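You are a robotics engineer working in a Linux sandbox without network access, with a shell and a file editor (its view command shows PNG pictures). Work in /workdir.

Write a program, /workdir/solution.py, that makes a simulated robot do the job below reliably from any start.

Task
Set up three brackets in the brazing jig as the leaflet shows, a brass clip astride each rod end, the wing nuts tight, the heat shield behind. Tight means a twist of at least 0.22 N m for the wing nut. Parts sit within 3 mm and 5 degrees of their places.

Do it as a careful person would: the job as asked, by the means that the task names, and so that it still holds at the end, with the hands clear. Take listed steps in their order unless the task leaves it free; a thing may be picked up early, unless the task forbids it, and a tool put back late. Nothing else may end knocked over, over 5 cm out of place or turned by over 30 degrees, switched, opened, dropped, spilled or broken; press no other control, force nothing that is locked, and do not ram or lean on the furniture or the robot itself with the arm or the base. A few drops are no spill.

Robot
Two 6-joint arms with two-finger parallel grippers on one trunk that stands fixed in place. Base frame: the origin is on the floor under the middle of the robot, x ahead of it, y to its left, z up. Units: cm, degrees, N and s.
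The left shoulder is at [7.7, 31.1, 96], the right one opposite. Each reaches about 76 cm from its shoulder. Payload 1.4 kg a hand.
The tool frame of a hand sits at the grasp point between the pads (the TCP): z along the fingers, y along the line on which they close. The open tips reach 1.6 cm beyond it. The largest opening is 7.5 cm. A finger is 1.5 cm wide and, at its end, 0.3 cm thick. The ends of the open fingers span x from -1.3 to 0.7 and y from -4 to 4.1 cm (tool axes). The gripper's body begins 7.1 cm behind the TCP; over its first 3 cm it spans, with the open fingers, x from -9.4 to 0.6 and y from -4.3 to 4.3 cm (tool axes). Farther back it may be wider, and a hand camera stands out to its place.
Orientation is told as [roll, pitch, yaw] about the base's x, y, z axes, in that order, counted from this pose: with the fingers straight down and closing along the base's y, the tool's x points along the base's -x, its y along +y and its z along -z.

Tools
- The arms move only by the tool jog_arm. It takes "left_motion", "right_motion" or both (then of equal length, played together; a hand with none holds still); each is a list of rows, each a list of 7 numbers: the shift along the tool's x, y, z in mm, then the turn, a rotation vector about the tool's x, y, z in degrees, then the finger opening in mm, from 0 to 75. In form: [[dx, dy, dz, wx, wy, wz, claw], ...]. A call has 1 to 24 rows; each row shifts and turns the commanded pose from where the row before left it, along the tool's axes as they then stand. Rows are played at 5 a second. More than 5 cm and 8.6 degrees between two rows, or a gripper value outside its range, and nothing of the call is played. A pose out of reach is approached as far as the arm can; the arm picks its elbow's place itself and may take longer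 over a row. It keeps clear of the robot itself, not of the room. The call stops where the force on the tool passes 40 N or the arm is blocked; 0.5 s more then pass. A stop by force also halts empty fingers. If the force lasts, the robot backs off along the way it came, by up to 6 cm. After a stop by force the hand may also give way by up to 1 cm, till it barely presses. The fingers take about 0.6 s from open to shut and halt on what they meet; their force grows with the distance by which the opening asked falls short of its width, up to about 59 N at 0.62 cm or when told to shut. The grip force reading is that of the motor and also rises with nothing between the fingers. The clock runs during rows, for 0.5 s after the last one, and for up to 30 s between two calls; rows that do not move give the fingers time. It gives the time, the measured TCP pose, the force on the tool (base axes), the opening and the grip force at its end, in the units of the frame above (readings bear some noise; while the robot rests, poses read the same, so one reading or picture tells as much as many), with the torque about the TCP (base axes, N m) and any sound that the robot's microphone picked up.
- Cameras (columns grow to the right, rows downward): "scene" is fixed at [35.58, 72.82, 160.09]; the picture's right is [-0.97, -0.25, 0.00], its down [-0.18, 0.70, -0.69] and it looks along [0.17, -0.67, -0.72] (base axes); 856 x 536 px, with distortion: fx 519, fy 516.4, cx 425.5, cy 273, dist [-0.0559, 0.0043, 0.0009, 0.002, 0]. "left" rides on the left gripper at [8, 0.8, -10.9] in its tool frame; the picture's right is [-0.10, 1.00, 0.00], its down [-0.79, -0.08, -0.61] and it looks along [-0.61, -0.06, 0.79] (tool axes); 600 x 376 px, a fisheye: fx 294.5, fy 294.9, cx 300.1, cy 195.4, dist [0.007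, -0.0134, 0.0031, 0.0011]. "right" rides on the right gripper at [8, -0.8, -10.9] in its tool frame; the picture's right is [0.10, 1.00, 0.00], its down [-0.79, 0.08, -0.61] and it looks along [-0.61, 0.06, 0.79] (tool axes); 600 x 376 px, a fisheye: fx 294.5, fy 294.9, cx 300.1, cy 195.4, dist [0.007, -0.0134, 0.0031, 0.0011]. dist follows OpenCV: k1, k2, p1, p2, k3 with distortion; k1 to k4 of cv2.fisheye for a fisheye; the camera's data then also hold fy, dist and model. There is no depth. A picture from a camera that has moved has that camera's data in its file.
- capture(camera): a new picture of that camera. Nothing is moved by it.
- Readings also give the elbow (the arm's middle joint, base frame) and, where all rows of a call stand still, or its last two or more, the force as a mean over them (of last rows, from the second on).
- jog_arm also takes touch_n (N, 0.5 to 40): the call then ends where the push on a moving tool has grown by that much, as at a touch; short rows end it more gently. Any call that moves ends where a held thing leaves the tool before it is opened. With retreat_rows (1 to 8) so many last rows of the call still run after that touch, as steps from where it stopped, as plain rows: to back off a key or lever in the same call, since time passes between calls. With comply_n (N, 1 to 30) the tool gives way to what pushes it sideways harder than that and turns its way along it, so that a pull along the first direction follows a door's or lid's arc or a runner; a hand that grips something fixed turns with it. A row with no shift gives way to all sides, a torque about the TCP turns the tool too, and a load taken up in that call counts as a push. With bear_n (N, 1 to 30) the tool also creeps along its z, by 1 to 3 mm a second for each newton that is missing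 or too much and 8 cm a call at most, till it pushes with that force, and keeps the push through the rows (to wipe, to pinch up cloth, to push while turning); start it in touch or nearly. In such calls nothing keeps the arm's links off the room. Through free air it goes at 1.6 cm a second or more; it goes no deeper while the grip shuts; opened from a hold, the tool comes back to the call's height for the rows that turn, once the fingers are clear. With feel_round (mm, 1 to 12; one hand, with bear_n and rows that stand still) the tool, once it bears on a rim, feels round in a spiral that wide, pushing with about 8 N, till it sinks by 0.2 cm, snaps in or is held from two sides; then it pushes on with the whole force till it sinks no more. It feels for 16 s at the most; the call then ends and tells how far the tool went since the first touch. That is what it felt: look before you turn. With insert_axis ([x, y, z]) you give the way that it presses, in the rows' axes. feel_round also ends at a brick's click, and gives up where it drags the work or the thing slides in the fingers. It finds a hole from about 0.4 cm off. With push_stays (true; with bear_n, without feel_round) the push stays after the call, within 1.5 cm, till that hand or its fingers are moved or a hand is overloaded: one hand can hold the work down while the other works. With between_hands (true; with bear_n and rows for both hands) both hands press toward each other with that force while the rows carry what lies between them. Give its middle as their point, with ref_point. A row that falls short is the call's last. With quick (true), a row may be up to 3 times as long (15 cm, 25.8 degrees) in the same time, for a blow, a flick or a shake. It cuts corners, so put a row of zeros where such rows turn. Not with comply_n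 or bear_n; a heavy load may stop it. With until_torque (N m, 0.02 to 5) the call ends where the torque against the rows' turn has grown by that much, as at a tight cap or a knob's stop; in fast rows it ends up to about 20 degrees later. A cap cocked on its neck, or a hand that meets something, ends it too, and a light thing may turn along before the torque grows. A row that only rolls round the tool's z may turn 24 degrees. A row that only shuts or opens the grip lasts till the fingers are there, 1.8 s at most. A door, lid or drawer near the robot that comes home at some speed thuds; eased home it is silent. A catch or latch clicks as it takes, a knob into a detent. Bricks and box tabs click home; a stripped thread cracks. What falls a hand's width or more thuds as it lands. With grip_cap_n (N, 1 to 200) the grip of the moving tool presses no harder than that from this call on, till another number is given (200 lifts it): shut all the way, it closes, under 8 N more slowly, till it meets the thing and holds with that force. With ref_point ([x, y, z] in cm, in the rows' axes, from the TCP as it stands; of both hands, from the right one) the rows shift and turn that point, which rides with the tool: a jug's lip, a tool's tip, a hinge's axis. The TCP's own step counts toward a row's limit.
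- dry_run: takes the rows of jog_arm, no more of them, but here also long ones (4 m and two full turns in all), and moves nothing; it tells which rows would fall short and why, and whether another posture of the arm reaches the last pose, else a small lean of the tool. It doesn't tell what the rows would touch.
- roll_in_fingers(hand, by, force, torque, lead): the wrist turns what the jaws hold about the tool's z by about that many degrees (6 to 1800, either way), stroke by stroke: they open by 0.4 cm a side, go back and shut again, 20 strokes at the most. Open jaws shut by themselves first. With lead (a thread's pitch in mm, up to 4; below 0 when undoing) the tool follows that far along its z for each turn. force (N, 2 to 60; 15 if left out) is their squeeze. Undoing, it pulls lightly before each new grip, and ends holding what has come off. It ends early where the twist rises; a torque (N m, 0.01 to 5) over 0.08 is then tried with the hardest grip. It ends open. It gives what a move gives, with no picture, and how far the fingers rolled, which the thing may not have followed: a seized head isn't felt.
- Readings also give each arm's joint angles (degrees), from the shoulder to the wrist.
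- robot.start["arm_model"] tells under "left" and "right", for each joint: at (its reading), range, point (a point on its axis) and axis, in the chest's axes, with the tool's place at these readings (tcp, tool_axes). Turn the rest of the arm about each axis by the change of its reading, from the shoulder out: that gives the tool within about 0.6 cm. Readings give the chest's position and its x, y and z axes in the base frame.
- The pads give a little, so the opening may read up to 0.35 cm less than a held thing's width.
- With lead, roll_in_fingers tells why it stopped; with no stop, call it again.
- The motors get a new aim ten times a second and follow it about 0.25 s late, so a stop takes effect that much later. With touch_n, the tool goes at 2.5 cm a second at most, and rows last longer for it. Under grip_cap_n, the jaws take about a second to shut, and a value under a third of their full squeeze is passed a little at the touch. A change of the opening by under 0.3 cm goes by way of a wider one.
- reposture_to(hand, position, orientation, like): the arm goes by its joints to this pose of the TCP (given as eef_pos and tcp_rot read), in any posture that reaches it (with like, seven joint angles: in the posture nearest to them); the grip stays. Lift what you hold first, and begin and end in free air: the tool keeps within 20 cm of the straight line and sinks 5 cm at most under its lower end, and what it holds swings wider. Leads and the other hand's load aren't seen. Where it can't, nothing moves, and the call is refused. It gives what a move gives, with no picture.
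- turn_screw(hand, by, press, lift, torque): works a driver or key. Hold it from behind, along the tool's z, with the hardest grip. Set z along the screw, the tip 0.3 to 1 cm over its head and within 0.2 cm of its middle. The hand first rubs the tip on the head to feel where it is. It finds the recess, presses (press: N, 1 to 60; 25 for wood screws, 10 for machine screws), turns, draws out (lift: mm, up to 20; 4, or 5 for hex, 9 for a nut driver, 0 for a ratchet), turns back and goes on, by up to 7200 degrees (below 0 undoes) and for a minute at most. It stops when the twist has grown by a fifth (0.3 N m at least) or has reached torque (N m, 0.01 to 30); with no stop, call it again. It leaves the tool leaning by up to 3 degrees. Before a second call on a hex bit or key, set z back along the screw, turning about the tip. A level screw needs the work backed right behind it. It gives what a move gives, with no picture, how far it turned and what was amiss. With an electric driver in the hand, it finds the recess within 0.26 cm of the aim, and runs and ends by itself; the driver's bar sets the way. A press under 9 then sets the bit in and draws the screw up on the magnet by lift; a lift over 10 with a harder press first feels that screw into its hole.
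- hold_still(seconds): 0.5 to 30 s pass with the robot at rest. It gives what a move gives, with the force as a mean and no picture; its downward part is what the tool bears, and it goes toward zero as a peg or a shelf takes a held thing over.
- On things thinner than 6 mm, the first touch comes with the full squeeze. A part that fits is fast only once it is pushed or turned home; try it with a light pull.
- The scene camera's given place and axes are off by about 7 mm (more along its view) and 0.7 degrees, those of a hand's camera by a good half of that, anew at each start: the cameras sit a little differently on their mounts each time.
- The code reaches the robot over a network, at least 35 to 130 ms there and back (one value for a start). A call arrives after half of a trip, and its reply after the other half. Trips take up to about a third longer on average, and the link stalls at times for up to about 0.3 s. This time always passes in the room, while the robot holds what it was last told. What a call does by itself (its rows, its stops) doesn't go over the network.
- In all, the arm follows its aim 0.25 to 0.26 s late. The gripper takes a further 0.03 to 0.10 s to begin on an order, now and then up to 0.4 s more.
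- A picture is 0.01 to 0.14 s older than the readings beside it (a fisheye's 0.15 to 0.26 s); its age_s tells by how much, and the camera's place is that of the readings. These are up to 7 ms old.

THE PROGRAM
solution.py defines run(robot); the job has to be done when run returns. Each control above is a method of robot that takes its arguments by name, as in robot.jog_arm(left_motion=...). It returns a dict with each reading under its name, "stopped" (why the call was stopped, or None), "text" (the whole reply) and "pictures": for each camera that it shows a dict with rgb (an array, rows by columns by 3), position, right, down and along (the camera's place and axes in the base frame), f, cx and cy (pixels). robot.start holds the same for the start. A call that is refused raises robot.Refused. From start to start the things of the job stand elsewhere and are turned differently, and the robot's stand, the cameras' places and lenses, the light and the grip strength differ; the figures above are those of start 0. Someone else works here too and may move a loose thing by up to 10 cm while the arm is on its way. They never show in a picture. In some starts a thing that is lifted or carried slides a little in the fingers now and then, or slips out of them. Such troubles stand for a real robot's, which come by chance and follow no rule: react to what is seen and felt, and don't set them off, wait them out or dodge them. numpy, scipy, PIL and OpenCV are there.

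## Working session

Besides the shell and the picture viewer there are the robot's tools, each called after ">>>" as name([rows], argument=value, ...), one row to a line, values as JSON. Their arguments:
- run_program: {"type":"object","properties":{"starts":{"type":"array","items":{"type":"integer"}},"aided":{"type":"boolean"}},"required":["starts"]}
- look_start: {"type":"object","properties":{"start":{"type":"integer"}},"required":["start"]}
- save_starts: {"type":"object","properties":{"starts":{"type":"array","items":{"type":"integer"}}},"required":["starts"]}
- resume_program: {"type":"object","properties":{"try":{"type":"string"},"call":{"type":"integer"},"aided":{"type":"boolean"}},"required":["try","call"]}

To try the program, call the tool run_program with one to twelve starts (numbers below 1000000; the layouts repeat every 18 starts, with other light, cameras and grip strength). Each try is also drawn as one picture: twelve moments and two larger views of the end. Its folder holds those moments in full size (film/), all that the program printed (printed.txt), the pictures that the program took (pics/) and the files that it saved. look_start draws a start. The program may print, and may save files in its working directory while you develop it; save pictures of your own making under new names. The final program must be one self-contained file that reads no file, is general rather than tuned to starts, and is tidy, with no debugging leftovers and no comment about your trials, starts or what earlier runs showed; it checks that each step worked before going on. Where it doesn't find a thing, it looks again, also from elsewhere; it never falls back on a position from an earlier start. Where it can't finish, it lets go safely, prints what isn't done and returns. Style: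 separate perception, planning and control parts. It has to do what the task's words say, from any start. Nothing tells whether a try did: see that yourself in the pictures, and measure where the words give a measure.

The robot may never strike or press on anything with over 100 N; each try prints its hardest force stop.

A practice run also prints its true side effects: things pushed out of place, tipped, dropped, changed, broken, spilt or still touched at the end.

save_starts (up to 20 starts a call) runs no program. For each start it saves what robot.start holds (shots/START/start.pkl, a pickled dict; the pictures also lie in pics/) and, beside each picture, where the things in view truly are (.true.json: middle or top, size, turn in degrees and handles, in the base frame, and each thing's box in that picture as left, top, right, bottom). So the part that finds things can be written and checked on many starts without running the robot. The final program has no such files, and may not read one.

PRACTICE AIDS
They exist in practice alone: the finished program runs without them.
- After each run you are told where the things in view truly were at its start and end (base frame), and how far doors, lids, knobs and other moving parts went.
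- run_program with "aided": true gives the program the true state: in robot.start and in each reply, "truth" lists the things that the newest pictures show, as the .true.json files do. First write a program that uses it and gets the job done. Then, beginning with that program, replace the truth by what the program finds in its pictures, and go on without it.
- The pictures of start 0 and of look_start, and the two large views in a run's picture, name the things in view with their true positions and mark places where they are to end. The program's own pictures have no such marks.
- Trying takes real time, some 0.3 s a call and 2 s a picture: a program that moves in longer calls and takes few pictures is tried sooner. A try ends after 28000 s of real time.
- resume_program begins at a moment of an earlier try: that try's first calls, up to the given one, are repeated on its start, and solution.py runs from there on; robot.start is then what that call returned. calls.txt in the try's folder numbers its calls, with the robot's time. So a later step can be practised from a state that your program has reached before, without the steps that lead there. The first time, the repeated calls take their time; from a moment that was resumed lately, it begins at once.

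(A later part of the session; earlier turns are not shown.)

```bash
cd /workdir && cat src/e_world.py
```

```text
# =============================================================================
# Perception: the things on the table
# =============================================================================

class Terrain:
    """The height of the highest body over each spot of the table."""

    CELL = 0.1
    FIRST, COUNT = np.array([100, -800]), np.array([900, 1600])

    def __init__(self, bodies, below=None):
        self.heights = np.full(self.COUNT, TABLE, np.float32) if below is None else below.heights.copy()
        for shape, where in bodies:
            for cells, _, top in shape.columns(where, self.CELL):
                index = self.index(cells)
                self.heights[index] = np.maximum(self.heights[index], top)
        self._widened = {0: self.heights}

    def index(self, cells):
        return tuple(np.moveaxis(np.clip(cells - self.FIRST, 0, self.COUNT - 1), -1, 0))

    def at(self, points, margin=0.0):
        """The greatest height within a margin of each point."""
        cells = round(margin / self.CELL)
        if cells not in self._widened:
            disc = cv2.getStructuringElement(cv2.MORPH_ELLIPSE if cells < 6 else cv2.MORPH_RECT, (2 * cells + 1,) * 2)
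            self._widened[cells] = cv2.dilate(self.heights, disc)
        return self._widened[cells][self.index(np.rint(points[..., :2] / self.CELL).astype(int))]

    def rest(self, shape, where):
        """The pose in which a body comes to lie when it is let down from a pose."""
        for _ in range(3):
            points, middle = shape.underside(where, 0.1 if shape.radius < 4 else 0.2), carry(where, shape.middle)
            arms = np.c_[np.ones(len(points)), points[:, :2] - middle[:2]]
            lift, along_x, along_y = linprog((1, 0, 0), -arms, points[:, 2] - self.at(points),
                                             bounds=[(None, None), (-0.2, 0.2), (-0.2, 0.2)]).x
            lean = step_pose(np.r_[0, 0, 0, np.degrees([along_y, -along_x, 0])])[:3, :3]
            where = shifted(turned(where, lean, middle), lift * Z)
            if math.hypot(along_x, along_y) < 0.02:
                break
        return where


def reddish(colours):
    red, green, blue = np.moveaxis(colours, -1, 0)
    return (red > 1.9 * green) & (red > 1.9 * blue) & (red > 30)


def like_poses(kind, where):
    """The poses in which a part sits just as well."""
    step = 10 if kind == "nut" else KINDS[kind][1]
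    return [where @ flat_pose(0, 0, 0, yaw) for yaw in range(0, 360, step)]


def attitudes_of(kind):
    """All ways in which a part can lie, also those that look the same."""
    return [attitude @ rot(Z, yaw) for attitude in KINDS[kind][2] for yaw in range(0, 360, KINDS[kind][1])]


def alike(kind, a, b, shift, turn):
    """Whether two poses of a part differ by less than a shift and a turn."""
    near = np.linalg.norm(carry(a, SHAPES[kind].middle) - carry(b, SHAPES[kind].middle)) < shift
    return near and any(angle_between(a @ flat_pose(0, 0, 0, yaw), b) < turn for yaw in range(0, 360, KINDS[kind][1]))


def lying_spread(where, shift, turn):
    """Covariance, in its own axes, of a part that may be shifted and turned on what it lies on."""
    to_own = adjoint(pose(turn=where[:3, :3].T))
    return to_own @ spread_of((shift, shift, 0.08), (1.5, 1.5, turn)) @ to_own.T


class View:
    """A picture and the hand whose camera took it."""

    def __init__(self, data, hand):
        self.picture, self.camera, self.hand = Picture(data), hand.camera, hand

    def hand_bodies(self):
        return hand_bodies(self.hand.tool.pose, self.hand.opening)

    def pixels(self, points):
        """Where points of the base frame show, and whether they are in the picture."""
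        ahead = carry(inverse(self.camera.pose), points)
        pixels = self.picture.pixels(ahead)
        return pixels, self.picture.covers(pixels) & (ahead[..., 2] > 1)

    def range_to(self, point):
        return float(np.linalg.norm(self.camera.pose[:3, 3] - point))


class World:
    """Everything that has been found, kept up to date from pictures."""

    def __init__(self, start):
        self.belief = Belief()
        self.floor = Frame(self.belief, None, np.eye(4), spread_of(0, 0))
        self.hands = {side: Hand(self.belief, self.floor, side, start) for side in SHOULDERS}
        self.things = []

    def all(self, *kinds):
        return [thing for thing in self.things if thing.kind in kinds]

    @property
    def jig(self):
        return self.all("jig")[0]

    def add(self, kind, where, spread, parent=None):
        parent = parent or self.floor
        self.things.append(Thing(self.belief, parent, kind, inverse(parent.pose) @ where, spread))
        return self.things[-1]

    def terrain(self, without=()):
        lying = [thing for thing in self.things if thing not in without and not self.is_held(thing)]
        return Terrain([thing.body for thing in lying])

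    def loose(self, kind):
        return [thing for thing in self.all(kind) if thing.seat is None]

    def is_held(self, thing):
        return any(thing.parent is hand.tool for hand in self.hands.values())

    def take_hold(self, hand, thing, square=None):
        """The fingers have closed on a part; square is the tool's pose on it if both pads lie flat."""
        tool = hand.tool
        thing.seat = None
        thing.attach(tool)
        thing.loosen(spread_of((0.04, 0.4, 0.04), (6.0, 0.7, 6.0)), tool.pose)
        if square is not None:
            held = turned(thing.pose, rot(Z, yaw_of(tool.pose @ inverse(thing.pose @ square))), thing.centre)
            thing.local = inverse(tool.pose) @ held
            thing.pin(tool.pose @ inverse(square), spread_of((5.0, 0.02, 5.0), (0.3, 30.0, 0.3)), tool, tool.pose)

    def let_go(self, thing, parent):
        thing.attach(parent)
        thing.loosen(spread_of(0.08, 1.0), pose(thing.centre))

    def lose(self, thing):
        """A part is no longer where it was thought to be."""
        thing.attach(self.floor)
        self.things.remove(thing)

    def slide(self, board, motion, grip):
        """A board, and what lies on it, has been moved along the table by a hand that held it at a pose."""
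        for thing in self.things:
            local = carry(inverse(board.pose), thing.centre)
            if thing is not board and (np.abs(local[:2]) < (16, 12)).all():
                thing.attach(board)
        shift = carry(motion, grip[:3, 3]) - grip[:3, 3]
        board.local = shifted(turned(board.pose, rot(Z, yaw_of(motion)), grip[:3, 3]), shift * (1, 1, 0))
        board.loosen(spread_of((0.3, 0.3, 0.0), (0.0, 0.0, 2.0)), pose(grip[:3, 3]))

    # ---- following what is known ----

    def screens(self, view, centre, radius, without=()):
        """The bodies that may hide something in a ball from a camera."""
        eye = view.camera.pose[:3, 3]
        ray, found = unit(centre - eye), view.hand_bodies()
        for thing in self.things:
            offset = thing.centre - eye
            along = np.clip(offset @ ray, 0, view.range_to(centre))
            if thing not in without and np.linalg.norm(offset - along * ray) < radius + thing.shape.radius:
                found.append(thing.body)
        return found

    def fit(self, view, where, bodies, spread, without=(), guesses=3):
        """Fit bodies that belong to a pose, given the covariance of that pose against the camera."""
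        shape, first = bodies[0]
        screens = self.screens(view, carry(first, shape.middle), shape.radius, without)
        back = inverse(where)
        return best_fit(view.picture, back @ view.camera.pose, [(s, back @ w) for s, w in bodies],
                        [(s, back @ w) for s, w in screens], spread, guesses)

    def take_fit(self, view, frame, where, fit):
        seen = inverse(view.camera.pose) @ where @ fit.motion @ fit.anchor
        self.belief.learn(frame, fit.anchor, view.camera, seen, fit.information, fit.pull)

    def match(self, view, thing, extra=0.0):
        """The fit of a thing in a view, given some more doubt than the belief has."""
        return self.fit(view, thing.pose, [thing.body], thing.spread(view.camera) + extra, [thing], 5)

    def follow(self, view, thing, enough=0.45):
        """Correct the belief by where a view shows a thing. Gives the fit, or None if it is out of view."""
        fit = self.match(view, thing)
        if fit is not None and fit.merit > enough:
            self.take_fit(view, thing, thing.pose, fit)
        return fit

    def follow_widely(self, view, thing, doubt, axes=None):
        """As follow, but a thing may also have moved by a further doubt, given about some axes."""
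        to_own = np.eye(6) if axes is None else adjoint(inverse(thing.pose) @ axes)
        fit, wider = (self.match(view, thing, extra) for extra in (0.0, to_own @ doubt @ to_own.T))
        if fit is not None and wider.merit > max(fit.merit + (0.06 if fit.merit < 0.65 else 0.14), 0.5):
            note("wider", thing.kind, fit.merit, wider.merit)
            thing.loosen(doubt, axes)
            fit = wider
        if fit is not None and fit.merit > 0.45:
            self.take_fit(view, thing, thing.pose, fit)
        return fit

    def choose(self, view, thing, poses, spread, doubt):
        """Which of some poses on the jig a view shows a part in: its index, or None if it lies otherwise."""
        fits = []
        for where in poses:
            to_own = adjoint(inverse(where) @ self.jig.pose)
            blur = to_own @ self.jig.spread(view.camera) @ to_own.T
            fits.append(self.fit(view, where, [(thing.shape, where)], spread + blur, [thing], 2))
        merits = [fit.merit if fit else 0.0 for fit in fits]
        best, free = int(np.argmax(merits)), self.match(view, thing, doubt)
        note("choose", thing.kind, best, merits[best], free and free.merit)
        if merits[best] > max(0.45, free.merit - 0.06 if free else 0.0):
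            thing.attach(self.jig)
            thing.restart(poses[best], spread)
            self.take_fit(view, thing, poses[best], fits[best])
            return best
        if free is not None and free.merit > 0.5:
            thing.loosen(doubt)
            self.take_fit(view, thing, thing.pose, free)
        return None

    def sits(self, view, thing, seat):
        """Whether a view shows a part on a seat of the jig's frame."""
        where = min(like_poses(thing.kind, self.jig.pose @ seat), key=lambda where: angle_between(where, thing.pose))
        if self.choose(view, thing, [where], spread_of(*PLAY[thing.kind]), spread_of(0.3, 4.0)) is None:
            return False
        note("sits", thing.kind, pose_step(inverse(where) @ thing.pose))
        return thing.kind == "nut" or alike(thing.kind, thing.pose, where, 0.2, 4.0)

    def follow_fingers(self, view):
        """Correct the camera's place on the hand by where it sees the fingers."""
        tool = view.hand.tool
        held = [(thing.shape, thing.local) for thing in self.things if thing.parent is tool]
        *fingers, palm = hand_bodies(np.eye(4), view.hand.opening)
        fit = best_fit(view.picture, view.camera.local, fingers, held + [palm], tool.spread(view.camera), 5)
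        if fit is not None and fit.merit > 0.4:
            self.take_fit(view, tool, tool.pose, fit)
        return fit and fit.merit

    def follow_fixtures(self, view):
        """Correct the belief by the jig and the boards that are near. A load may have bent the arm further than usual."""
        tool = view.hand.tool
        fixtures = sorted(self.all("jig", "sheet board", "rod board"), key=lambda thing: view.range_to(thing.centre))
        for thing in fixtures:
            fit = self.match(view, thing) if view.range_to(thing.centre) < 55 else None
            if fit is not None and thing is fixtures[0] and fit.outline.size > 40:
                to_own = adjoint(inverse(thing.pose) @ tool.pose)
                wider = self.match(view, thing, to_own @ Hand.BEND @ to_own.T)
                note("fix", thing.kind, fit.merit, wider.merit)
                if wider.merit > fit.merit + 0.04:
                    tool.loosen(Hand.BEND)
                    fit = wider
            if fit is not None and fit.merit > 0.55:
                self.take_fit(view, thing, thing.pose, fit)

    def follow_parts(self, view):
        """Correct the loose parts that a view shows, and forget those that are plainly not there."""
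        for thing in self.all("sheet", "rod", "clip", "strap", "nut"):
            if thing.seat is None and not self.is_held(thing) and view.range_to(thing.centre) < 40:
                fit = self.follow(view, thing, 0.5)
                if fit is not None and fit.outline.share > 0.7:
                    thing.merits.append(fit.merit)
                    if fit.merit < 0.42:
                        self.lose(thing)

    # ---- finding what is not known ----

    def find_fixture(self, view, kind, height, xs, ys, yaws):
        """Find the jig or a board anywhere in a region of the table."""
        def bodies(where):
            return [(SHAPES[kind], where)] + [(SHAPES["shield"], where @ IN_HOLDERS)] * (kind == "sheet board")

        tile, best, found = 12.0, [], []
        shifts = grid((tile / 2, tile / 2, 0), 0.5)
        screens = [thing.body for thing in self.things] + view.hand_bodies()
        for x, y, yaw in itertools.product(np.arange(*xs, tile) + tile / 2, np.arange(*ys, tile) + tile / 2, yaws):
            where = flat_pose(x, y, height, yaw)
            outline = Outline(view.picture, view.camera.pose, bodies(where), screens)
            if outline.size > 30:
                scores = outline.match(shifts, 2.0)
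                best.append((scores.max(), shifted(where, shifts[scores.argmax()])))
        for _, where in sorted(best, key=lambda pair: -pair[0])[:6]:
            spread = spread_of((0.5, 0.5, 0.02), (0.05, 0.05, 1.5)) + self.blur_at(view, where)
            fit = self.fit(view, where, bodies(where), spread)
            if fit is not None and fit.merit > 0.55 and fit.outline.share > 0.4:
                found.append((fit, where))
        if found:
            fit, where = max(found, key=lambda pair: pair[0].merit)
            thing = self.add(kind, where, spread_of((3.0, 3.0, 0.02), (0.05, 0.05, 5.0 if len(yaws) > 1 else 0.3)))
            self.take_fit(view, thing, where, fit)
            if kind == "sheet board":
                self.add("shield", thing.pose @ IN_HOLDERS, spread_of((0.05, 0.5, 0.02), (0.1, 0.5, 0.3)), thing)
        return bool(found)

    def blur_at(self, view, where):
        """How unsure it is where a camera shows a pose of the base frame."""
        back = adjoint(inverse(where))
        return back @ self.floor.spread(view.camera) @ back.T

    def candidates(self, view, kind, terrain, middle, spans, attitudes):
        """Poses in a region at which a part of a kind matches the picture's edges best."""
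        shape, found = SHAPES[kind], []
        tile = min(5.0, 2 * max(spans))
        tiles = grid((*np.maximum(np.array(spans) - tile / 2, 0), 0), tile) + (*middle[:2], 0)
        for spot in tiles:
            spot[2] = terrain.at(spot)
            cell = view.range_to(spot) / view.picture.focal[0]
            blur = 1.0 if shape.radius < 12 * cell else 2.0
            shifts = grid((tile / 2, tile / 2, 0), max(1.2 * blur * cell, shape.radius / 20))
            tops = spot + shifts
            tops[:, 2] = terrain.at(tops) + min(shape.middle[2], 0.7)
            pixels, shown = view.pixels(tops)
            if kind == "strap":
                shown &= reddish(view.picture.sample(cv2.dilate(view.picture.smooth, None), pixels[None])[0])
            if not shown.any():
                continue
            shifts = shifts[shown]
            for index, attitude in enumerate(attitudes):
                period = KINDS[kind][1] if index == 0 else 360
                for yaw in np.arange(0, period, np.clip(60 / shape.radius, 6, 20)):
                    where = pose(turn=rot(Z, yaw) @ attitude)
                    feet = carry(where, [*shape.samples[0][::max(1, len(shape.samples[0]) // 40)], shape.middle])
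                    where[:3, 3] = spot - (*carry(where, shape.middle)[:2], feet[:, 2].min())
                    outline = Outline(view.picture, view.camera.pose, [(shape, where)])
                    if outline.size > 4:
                        feet = feet + where[:3, 3] + shifts[:, None] * (1, 1, 0)
                        shifts[:, 2] = (terrain.at(feet) - feet[..., 2]).max(1)
                        scores = outline.match(shifts, blur, 40)
                        found.append((scores.max(), index, shifted(where, shifts[scores.argmax()])))
        return sorted(found, key=lambda row: -row[0])

    def unexplained(self, view, without=()):
        """A view with the edges of the fingers and of all known things wiped out."""
        *fingers, palm = view.hand_bodies()
        bodies = [thing.body for thing in self.things if thing not in without] + fingers
        rest = copy.copy(view)
        rest.picture = view.picture.without(Outline(view.picture, view.camera.pose, bodies, [palm]).strokes)
        return rest

    def sightings(self, view, kind, middle, spans, attitudes, without=(), tries=10):
        """Fits of parts of a kind in a region that no known thing explains, the best first, with their poses."""
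        shape, terrain, rest = SHAPES[kind], self.terrain(without), self.unexplained(view, without)
        found, tried = [], []
        for _, _, where in self.candidates(rest, kind, terrain, middle, spans, attitudes):
            if len(tried) < tries and not any(alike(kind, where, other, 0.3 + 0.1 * shape.radius, 25) for other in tried):
                tried.append(where)
        for where in tried:
            where = terrain.rest(shape, where)
            fit = self.fit(rest, where, [(shape, where)], lying_spread(where, 0.3, 8.0), without, 0)
            if fit is not None and fit.outline.share > 0.6:
                found.append((fit, where))
        return sorted(found, key=lambda pair: -pair[0].merit)

    def discover(self, view, kind, middle, spans, attitudes):
        """Add the parts of a kind that a view shows in a region."""
        added = []
        for fit, where in self.sightings(view, kind, middle, spans, attitudes):
            centre = carry(where @ fit.motion, SHAPES[kind].middle)
            crowded = any(np.linalg.norm(other.centre - centre) < 1.2 * other.shape.radius for other in self.all(kind))
            if fit.merit > (0.5 if kind == "rod" else 0.55) and not crowded:
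                added.append(self.add(kind, where, lying_spread(where, 3.0, 20.0)))
                self.take_fit(view, added[-1], where, fit)
                added[-1].merits.append(fit.merit)
        return added

    def reconsider(self, view, thing):
        """Check from near by whether a loose part lies otherwise than was thought; forget it if it is gone."""
        kind = thing.kind
        if kind == "shield":
            return self.follow(view, thing, 0.6) is not None
        fit = self.follow_widely(view, thing, lying_spread(thing.pose, 0.3, 4.0))
        merit = fit.merit if fit else 0.0
        if merit < 0.6 or (not thing.revised and (merit < 0.7 or kind == "clip")):
            thing.revised = True
            attitudes = KINDS[kind][2] if merit < 0.6 or tilt_of(thing.pose) > 45 else [UPRIGHT]
            for other, where in self.sightings(view, kind, thing.centre, (0.5, 0.5), attitudes, [thing])[:1]:
                note("other", kind, merit, other.merit, angle_between(where, thing.pose))
                if other.merit > max(merit + 0.03, 0.55):
                    turn = min((flat_pose(0, 0, 0, yaw) for yaw in range(0, 360, KINDS[kind][1])),
                               key=lambda turn: angle_between(where @ turn, thing.pose))
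                    thing.restart(where, lying_spread(where, 3.0, 20.0))
                    self.take_fit(view, thing, where, other)
                    thing.turn_axes(turn)
                    merit = other.merit
        if merit <= 0.5:
            self.lose(thing)
        return merit > 0.5
```

```bash
cd /workdir && cat src/f_planning.py
```

```text
# =============================================================================
# Planning: where the parts belong, how to hold them and which way to go
# =============================================================================

def seats(kind):
    """The places of a kind of part in the jig's frame, the farthest from its board first."""
    if kind == "shield":
        return [flat_pose(FORK_X, 0, 0)]
    spots = {"sheet": [(-6.19, -0.07, 0.77)], "rod": [(-0.11, 0, 0.98)], "strap": [(0, 0, 1.19)], "nut": [(0, 0, 2.57)],
             "clip": [(-5.0, -2.42, 0.98), (-5.0, 2.42, 0.98)]}[kind]
    stations = STATIONS[::-1] if kind in ("sheet", "clip") else STATIONS
    return [flat_pose(x, station + y, z) for station in stations for x, y, z in spots]


STATION_NAMES = dict(zip(("the left bracket", "the middle bracket", "the right bracket"), STATIONS))


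def station_of(seat):
    return min(STATION_NAMES, key=lambda name: abs(STATION_NAMES[name] - seat[1, 3]))


def landing(kind, index):
    """Where a part is put down: a nut on the start of its thread, a strap turned against the drag of its nut."""
    return seats(kind)[index] @ flat_pose(0, 0, THREAD * (kind == "nut"), 1.5 * (kind == "strap"))


# Two opposite faces of a part: their normal, distance, extent along the part and in height, how far
# above the part's bottom the finger tips may end, and what is lost by choosing them.
Pinch = collections.namedtuple("Pinch", "axis width along heights depths cost")
PINCHES = {
    "sheet": [Pinch(X, 4.82, (-3.1, 4.9), (0, 0.2), (-0.45, 0.02), 0)],
    "rod": [Pinch(Y, 5.44, (-5.8, 3.1), (0.25, 0.35), (-0.35, 0.05), 0)],
    "clip": [Pinch(Y, 1.0, (-0.6, 0.6), (0, 0.7), (0.12,), 0), Pinch(X, 1.2, (-0.5, 0.5), (0, 0.82), (0.12,), 1.0)],
    "strap": [Pinch(Y, 6.38, (-1, 1), (0, 1.38), (0.25,), 0),
              Pinch(X, 2.0, (-3.19, 3.19), (0.39, 1.38), (0.25, 0.6), 0.3)],
    "nut": [Pinch(Y, 1.7, (-0.02, 0.02), (0, 1.03), (0.15,), 0), Pinch(X, 3.82, (-0.19, 0.19), (1.19, 1.76), (0.7,), 1.5)],
}
PAD = np.array([(0.58, 0, 1.6), (-0.79, 0, 1.6), (-4.54, 0, -4.3), (0.7, 0, -4.3)])
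SPARE = 0.55
Grasp = collections.namedtuple("Grasp", "tool width cost")


def hand_points():
    """Points on a finger, and on the palm and the camera with its stalk."""
    edges = FINGERS[1].samples[0]
    cells = np.round(edges / np.where(edges[:, 2:] > 0.3, 0.28, 0.9)).astype(int)
    finger = np.r_[FINGERS[1].pieces[0][3], edges[np.unique(cells, axis=0, return_index=True)[1]]]
    palm = np.r_[box(np.linspace(-9.4, 0.9, 6), np.linspace(-4.6, 4.6, 5), (-6.8,)), box((-9.4, 0.9), (-6, 0, 6), (-10, -14))]
    camera = np.array([8.6, 0.0, -11.7]) + grid((1, 1, 1), 1) * (1.1, 1.9, 1.1) @ rot(Y, 38)
    return finger, np.r_[palm, camera, box((2, 4, 6), (0,), (-11.5,)), box((-7.5, -1.3), (-3.2, 3.2), (-17, -20))]


FINGER_POINTS, BODY_POINTS = hand_points()


def finger_points(openings):
    """Points on both fingers for one opening or many."""
    points = FINGER_POINTS + np.asarray(openings)[..., None, None] / 2 * Y
    return np.concatenate([points, points * (1, -1, 1)], -2)


def carry_all(tools, points):
    return points @ tools[:, :3, :3].transpose(0, 2, 1) + tools[:, None, :3, 3]


def grasps_of(kind, up=Z):
    """Ways to hold a part that lies with the given direction of its own frame up."""
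    shape, found = SHAPES[kind], []
    for pinch, sign in itertools.product(PINCHES[kind], (1, -1)):
        if abs(pinch.axis @ up) > 0.3:
            continue
        upward = unit(up - pinch.axis * (pinch.axis @ up))
        axes = np.array([np.cross(sign * pinch.axis, upward), sign * pinch.axis, upward]).T
        spans = box(np.linspace(*pinch.along, 2 + round(np.ptp(pinch.along) / 0.08)), (0,), np.linspace(*pinch.heights, 9))
        face = (spans[:, :1] * (X + Y - pinch.axis) + spans[:, 2:] * Z) @ axes
        bottom, middle = (shape.corners @ upward).min(), shape.middle @ axes[:, 0]
        ahead = np.arange(face[:, 0].min() - 0.6, face[:, 0].max() + 0.6, 0.1)
        for tilt, depth in itertools.product(range(-20, 56, 5), pinch.depths):
            pad = PAD @ leaning(0, tilt).T
            lowest = pad[pad[:, 2].argmin()]
            places = box(ahead, (0,), (bottom + depth,)) - lowest
            sides = unit(np.cross(np.roll(pad, -1, 0) - pad, Y))
            sides *= np.sign(((pad.mean(0) - pad) * sides).sum(1))[:, None]
            inset = ((face - places[:, None]) @ sides.T - (pad * sides).sum(1)).min(2)
            cover = np.clip(inset / 0.25, 0, 1) + 1e-9
            centre = cover @ face / cover.sum(1)[:, None]
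            width = np.sqrt((cover * ((face - centre[:, None]) ** 2).sum(2)).sum(1) / cover.sum(1))
            firm = np.minimum(width, 0.45) * cover.max(1) + 1e-6
            costs = pinch.cost + (0.15 + 0.07 * np.abs(centre[:, 0] - middle)) / firm + 0.3 * ((tilt - 25) / 30) ** 2
            bins = np.round((centre[:, 0] - middle) / 1.2)
            for index in (np.where(bins == which, costs, np.inf).argmin() for which in np.unique(bins)):
                if costs[index] < 8:
                    found.append(Grasp(pose(axes @ places[index], axes @ leaning(0, tilt)), pinch.width, costs[index]))
    return found


def opening_for(width):
    return np.minimum(np.asarray(width) + 2 * SPARE, 7.5)


def tool_costs(hand, terrain, tools, widths, openings):
    """How awkward each tool pose is for an arm that comes from above; infinite where it cannot be."""
    room = hand.readings_for(tools)[1]
    costs = np.full(len(tools), np.inf)
    near = np.flatnonzero((room > 2) & (tools[:, 2, 2] < -0.5))
    for rows in np.array_split(near, 1 + len(near) // 2000):
        above = tools[rows].copy()
        above[:, 2, 3] += 2.5
        spare = np.minimum(room[rows], hand.readings_for(above)[1] + 2)
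        body = carry_all(tools[rows], BODY_POINTS)
        clear = (body[..., 2] - terrain.at(body, 1.2)).min(1)
        good = (spare > 2) & (clear > 0.4) & (body[..., 0].min(1) > NEAREST)
        rows, spare, clear = rows[good], spare[good], clear[good]
        fingers = carry_all(tools[rows], np.concatenate([finger_points(widths[rows]), finger_points(openings[rows])], 1))
        tight, loose = ((fingers[..., 2] - terrain.at(fingers, margin)).min(1) for margin in (0.1, 0.4))
        costs[rows] = np.where(tight < 0, np.inf, 2.0 * (loose < 0) + 4.0 * np.maximum(1 - spare / 14, 0) ** 2
                               + np.maximum(1.4 - clear, 0))
    return costs


def slants(kind):
    """Turns (about the upright, then about the hand's way ahead) by which a hand may be off square at a part."""
    skews, rolls = {"sheet": ((10, 20, 30), ()), "strap": ((15, 30, 42), (12,))}.get(kind, ((), ()))
    return list(itertools.product([0, *skews, *-np.array(skews)], [0, *rolls, *-np.array(rolls)]))


def slanted(tool, skew, roll):
    pivot = carry(tool, PAD[0])
    return turned(turned(tool, rot(unit(np.cross(tool[:3, 1], Z)), roll), pivot), rot(Z, skew), pivot)


Leg = collections.namedtuple("Leg", "side grasp tool opening goal cost")


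class Carrier:
    """Finds how to bring a part to its seat, if need be by way of other spots and the other arm."""

    LEG_COST = 6.0
    FIRST_TWIST = 80

    def __init__(self, world, thing):
        self.world, self.thing = world, thing
        self.terrain = world.terrain(without=[thing])

    def rests(self):
        """Poses in which the part can be put down meanwhile, upright or the way it lies."""
        world, thing, kind = self.world, self.thing, self.thing.kind
        if kind in ("sheet", "rod"):
            taken = [other.seat for other in world.all(kind)]
            return [world.jig.pose @ seat for index, seat in enumerate(seats(kind)) if index not in taken]
        spots = [carry(world.jig.pose, box((-1.5, 1.5), (-5.75, 5.75, -15.3, 15.3), (0,)))]
        spots += [carry(board.pose, box((-9, -5, -1, 3), (-8, 0, 8), (0,))) for board in world.all("sheet board", "rod board")]
        lying = max(attitudes_of(kind), key=lambda attitude: attitude[2] @ thing.pose[2, :3])
        found = []
        for attitude in [UPRIGHT] + [lying] * bool(tilt_of(lying) > 45):
            corners = thing.shape.corners @ attitude.T
            low, high = corners.min(0), corners.max(0)
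            footprint = box(*np.linspace(low - 0.5, high + 0.5, 9).T[:2], (0,))
            for spot, yaw in itertools.product(np.concatenate(spots), range(0, 360, 20)):
                ground = flat_pose(*spot, yaw)
                if np.abs(self.terrain.at(carry(ground, footprint), 0.3) - spot[2]).max() < 0.15:
                    found.append(ground @ pose(-low[2] * Z, attitude))
        return found

    def costs(self, hand, goals, rests, grasps):
        """For each pose of the part and each grasp, the cost of the hand being there; a nut must also be twisted."""
        tools = np.array(goals + rests)[:, None] @ np.array([grasp.tool for grasp in grasps])
        widths = np.tile([grasp.width for grasp in grasps], len(tools))
        costs = tool_costs(hand, self.terrain, tools.reshape(-1, 4, 4), widths, opening_for(widths)).reshape(len(tools), -1)
        if self.thing.kind == "nut":
            turns = [np.roll(costs[:len(goals)], step, 0) for step in range(self.FIRST_TWIST // 10 + 1)]
            costs[:len(goals)] = np.max(turns, 0)
        return costs

    def pick_costs(self, hand, grasps):
        """For each grasp the cost of taking the part as it lies, with the tool's pose and opening for that."""
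        thing, options = self.thing, []
        widths = np.array([grasp.width for grasp in grasps])
        level = np.array([abs(thing.pose[2, :3] @ grasp.tool[:3, 1]) < 0.3 for grasp in grasps])
        for skew, roll in slants(thing.kind):
            tools = np.array([slanted(thing.pose @ grasp.tool, skew, roll) for grasp in grasps])
            spans = widths / math.cos(math.radians(skew)) + (1 + 2 * (thing.kind == "strap")) * abs(math.tan(math.radians(skew)))
            costs = tool_costs(hand, self.terrain, tools, widths, opening_for(spans))
            costs += (skew != 0) + (skew / 15) ** 2 + abs(roll) / 4
            options.append((np.where(level & (spans < 7.2), costs, np.inf), tools, opening_for(spans)))
        costs, tools, openings = (np.array(column) for column in zip(*options))
        best = costs.argmin(0), np.arange(len(grasps))
        return costs[best], tools[best], openings[best]

    def plan(self, seat, relays):
        """The first leg of the cheapest way to a seat, or None. A part that is held stays in that grasp."""
        thing, hands = self.thing, self.world.hands
        grasps = grasps_of(thing.kind)
        if tilt_of(thing.pose) > 15:
            grasps = grasps + grasps_of(thing.kind, thing.pose[2, :3])
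        goals, rests = like_poses(thing.kind, seat), self.rests() if relays else []
        poses, to_go = goals + rests, np.r_[np.zeros(len(goals)), np.full(len(rests), np.inf)]
        own = np.array([grasp.cost for grasp in grasps]) + self.LEG_COST
        there = np.array([self.costs(hand, goals, rests, grasps) for hand in hands.values()])
        for _ in range(2):
            onward = (there + to_go[:, None]).min(1) + own
            to_go = np.minimum(to_go, (there + onward[:, None]).min((0, 2)))
        legs = []
        for (side, hand), costs in zip(hands.items(), there):
            if thing.parent is hand.tool:
                grasp = Grasp(inverse(thing.local), hand.opening, 0.0)
                totals = self.costs(hand, goals, rests, [grasp])[:, 0] + to_go + self.LEG_COST
                legs.append(Leg(side, grasp, hand.tool.pose, hand.opening, poses[totals.argmin()], totals.min()))
            elif not self.world.is_held(thing):
                picks, tools, openings = self.pick_costs(hand, grasps)
                totals = costs + to_go[:, None] + own + picks
                goal, grasp = np.unravel_index(totals.argmin(), totals.shape)
                legs.append(Leg(side, grasps[grasp], tools[grasp], openings[grasp], poses[goal], totals.min()))
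        best = min(legs, key=lambda leg: leg.cost)
        return best if np.isfinite(best.cost) else None

    def best(self, seat):
        """The first leg of a good way to a seat: straight there, unless that is awkward."""
        leg = self.plan(seat, False)
        return leg if leg is not None and leg.cost < 2 * self.LEG_COST else self.plan(seat, True)


Sweep = collections.namedtuple("Sweep", "side tilt first last")
NUT_OPENING = 6.0


def nut_grip(foot, azimuth, tilt):
    """The tool's pose when it holds a nut by the hub; foot is the middle of the nut's underside."""
    axes, slope = leaning(azimuth, tilt), math.tan(math.radians(tilt))
    return pose(foot + 0.45 * Z - min(0.25 * (1 / slope - slope), 0.6) * rot(Z, azimuth) @ X - axes @ PAD[0], axes)


def best_sweep(world, nut, foot):
    """The arm, its tilt and the azimuths between which it can turn a nut clockwise farthest."""
    terrain, azimuths, found = world.terrain([nut]), np.arange(150, -151, -5), []
    for (side, hand), tilt in itertools.product(world.hands.items(), range(15, 60, 5)):
        tools = np.array([nut_grip(foot, azimuth, tilt) for azimuth in azimuths])
        costs = tool_costs(hand, terrain, tools, np.full(len(tools), 1.7), np.full(len(tools), NUT_OPENING))
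        room = np.minimum(hand.readings_for(tools)[1], 20) * np.isfinite(costs)
        for first, count in itertools.product(range(len(tools)), range(13, 30)):
            least = room[first:first + count].min()
            if first + count <= len(tools) and least > 3:
                merit = 2.5 * count - 30 * (count < 22) - tilt / 2 + least
                found.append((merit, Sweep(side, tilt, azimuths[first], azimuths[first + count - 1])))
    return max(found)[1] if found else None


def board_shift(world, board):
    """How far to draw the sheet board for a square grip on the shield, with its middle still well on the table."""
    nearest = max(SQUARE_REACH - IN_HOLDERS[0, 3], world.jig.pose[0, 3] + TABLE_EDGE + 4.5)
    return min(nearest - board.pose[0, 3], 0.0) * X


def board_grip(world, board, shift):
    """The tool's pose, in the board's frame, on a free pedestal by which the left arm can shift the board."""
    hand, terrain, found = world.hands["left"], world.terrain(), []
    for x, y, azimuth, tilt in itertools.product(PEDESTALS, (3.6, 5.0, 6.5), (90, -90), range(-10, 40, 10)):
        axes = leaning(azimuth, tilt)
        pad = PAD @ axes.T
        grip = pose((x, y, 0.2) - pad[pad[:, 2].argmin()], axes)
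        tools = np.array([shifted(board.pose @ grip, share * shift) for share in (0, 0.5, 1)])
        cost = tool_costs(hand, terrain, tools[:1], np.array([3.4]), np.array([HANDLE_OPENING]))[0]
        room, body = hand.readings_for(tools)[1].min(), carry_all(tools, BODY_POINTS)
        if np.isfinite(cost) and room > 4 and (body[..., 2] - terrain.at(body, 1.2)).min() > 0.4:
            found.append((cost + abs(tilt) / 15 + y / 3 - min(room, 20) / 5 - x / 10, grip))
    return min(found, key=lambda pair: pair[0])[1] if found else None


HANDLE_OPENING = 5.0
SQUARE_REACH = 55.5
SHIELD_TOP = 7.6
# By its lean, where the middle of the shield's underside comes to rest in the forks: ahead of its seat and above it.
FORK_RESTS = np.array([(0, 0, 0), (5, 0.09, 0.05), (10, 0.1, 1.08), (20, 0.13, 1.61), (30, 0.19, 1.84), (45, 0.48, 2.09)])


def shield_grip(along, slant, side):
    """The tool's pose in the shield's frame when it holds the top edge."""
    axes = rot(X, slant) @ leaning(90 * side, 0)
    pad = PAD @ axes.T
    return pose((0, along, SHIELD_TOP - 1.8) - pad[pad[:, 2].argmin()] * (0, 1, 1), axes)


def leaned(where, lean, height=0.0):
    """A pose with its top turned toward the robot, about a point at some height of its own."""
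    return turned(where, rot(where[:3, 1], -lean), carry(where, height * Z))


def in_forks(lean):
    """The shield's pose on the jig when it has been let down into the forks at a lean."""
    ahead, height = (np.interp(lean, FORK_RESTS[:, 0], column) for column in FORK_RESTS.T[1:])
    return leaned(flat_pose(FORK_X + ahead, 0, height), lean)


def near_tip(tool, opening):
    """The corner of the near finger's tip that touches a shield in front of it."""
    tips = carry(tool, PAD[:2] - math.copysign(opening / 2, tool[0, 1]) * Y)
    return tips[tips[:, 0].argmax()]


def righting_tool(grip, lean, opening):
    """The tool's pose on the jig when the tip of the near finger has pushed the shield upright."""
    tool = pose((0, grip[1, 3], 0), rot(Y, -lean) @ grip[:3, :3])
    return shifted(tool, (np.array([FORK_X - 0.45, 0, 6.0]) - near_tip(tool, opening)) * (1, 0, 1))


ShieldPlan = collections.namedtuple("ShieldPlan", "side grip first_lean lean last_lean")
RIGHTING_OPENING = 3.3


def plan_shield(world, shield):
    """A grip on the shield, and the leans with which the hand can take it, set it in the forks and right it."""
    jig, terrain, found = world.jig.pose, world.terrain([shield]), []

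    def least_lean(hand, leans, tool_at):
        tools = np.array([[shifted(tool_at(lean), height * Z) for height in (0, 2)] for lean in leans])
        body = carry_all(tools[:, 0], BODY_POINTS)
        good = (hand.readings_for(tools)[1].min(1) > 2.5) & ((body[..., 2] - terrain.at(body, 1.2)).min(1) > 0.4)
        return leans[good.argmax()] if good.any() else np.inf

    for (side, hand), along, slant, flip in itertools.product(world.hands.items(), (0, 4, -4, 8, -8), range(-30, 31, 15), (1, -1)):
        grip = shield_grip(along, slant, flip)
        first = least_lean(hand, range(0, 9, 2), lambda lean: leaned(shield.pose, lean, SHIELD_TOP - 1) @ grip)
        lean = least_lean(hand, [0, 2, 4, *range(12, 49, 2)], lambda lean: jig @ in_forks(lean) @ grip)
        last = least_lean(hand, range(min(lean, 48), 61, 2), lambda lean: jig @ righting_tool(grip, lean, RIGHTING_OPENING))
        cost = lean + 15 * (lean > 4) + last / 2 + 4 * max(first - 4, first / 4) + 1.2 * abs(along) + abs(slant) / 10
        found.append((cost, ShieldPlan(side, grip, first, lean, last)))
    cost, plan = min(found, key=lambda pair: pair[0])
    return plan if np.isfinite(cost) else None


def viewpoint(hand, terrain, target, near, turn=0.0, level=0.0):
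    """A tool pose, not lower than a level, from which the camera sees a spot steeply and from about some way off."""
    mount, offset = hand.camera.local, target - hand.base.pose[:3, 3]
    tools, costs = [], []
    for swing, tilt, off in itertools.product((0, -20, 20, -40, 40), range(-10, 55, 5), (10, 20)):
        axes = leaning(math.degrees(math.atan2(offset[1], offset[0])) + swing, tilt)
        ray = axes @ mount[:3, :3] @ rot(X, off) @ Z
        for way in near + np.arange(0, 25, 2.0):
            tools.append(pose(target - way * ray - axes @ mount[:3, 3], axes))
            costs.append(way / near / math.sqrt(max(-ray[2], 0.1)) + abs(swing - turn) / 60 - off / 50)
    tools = np.array(tools)
    points = carry_all(tools, np.r_[finger_points(7.5), BODY_POINTS])
    clear = (points[..., 2] - np.maximum(terrain.at(points, 2.5) + 2.5, level)).min(1) > 0
    good = clear & (hand.readings_for(tools)[1] > 5) & (points[..., 0].min(1) > NEAREST + 3)
    return tools[np.where(good, costs, np.inf).argmin()] if good.any() else None


def raised(hand, joints, level):
    """Joint angles that hold the tool straight above its place at a height, or drawn in if that is too far."""
    tool = hand.tool_at(joints)
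    rise = level - tool[2, 3]
    inward = unit((hand.base.pose[:3, 3] - tool[:3, 3]) * (1, 1, 0))
    for draw in (0, 0.15, 0.3, 0.5, 0.8) if rise > 0 else ():
        found, room = hand.readings_for(shifted(tool, rise * (Z + draw * inward)))
        if room > 0:
            return found
    return joints - (0, max(rise, 0) * 1.3, 0, 0, 0, 0)


def route(hand, terrain, start, goal, points):
    """Two poses of the arm between which it can swing from above one place to above another."""
    heights = [hand.tool_at(joints)[2, 3] for joints in (start, goal)]
    for level in np.arange(min(heights), 125, 2.5):
        first, last = (raised(hand, joints, level) for joints in (start, goal))
        count = 2 + round(np.abs(last - first).max() / 3)
        swept = carry_all(np.array([hand.tool_at(joints) for joints in np.linspace(first, last, count)]), points)
        if (swept[..., 2] - terrain.at(swept, 2.5)).min() > 2.0:
            break
    return first, last
```

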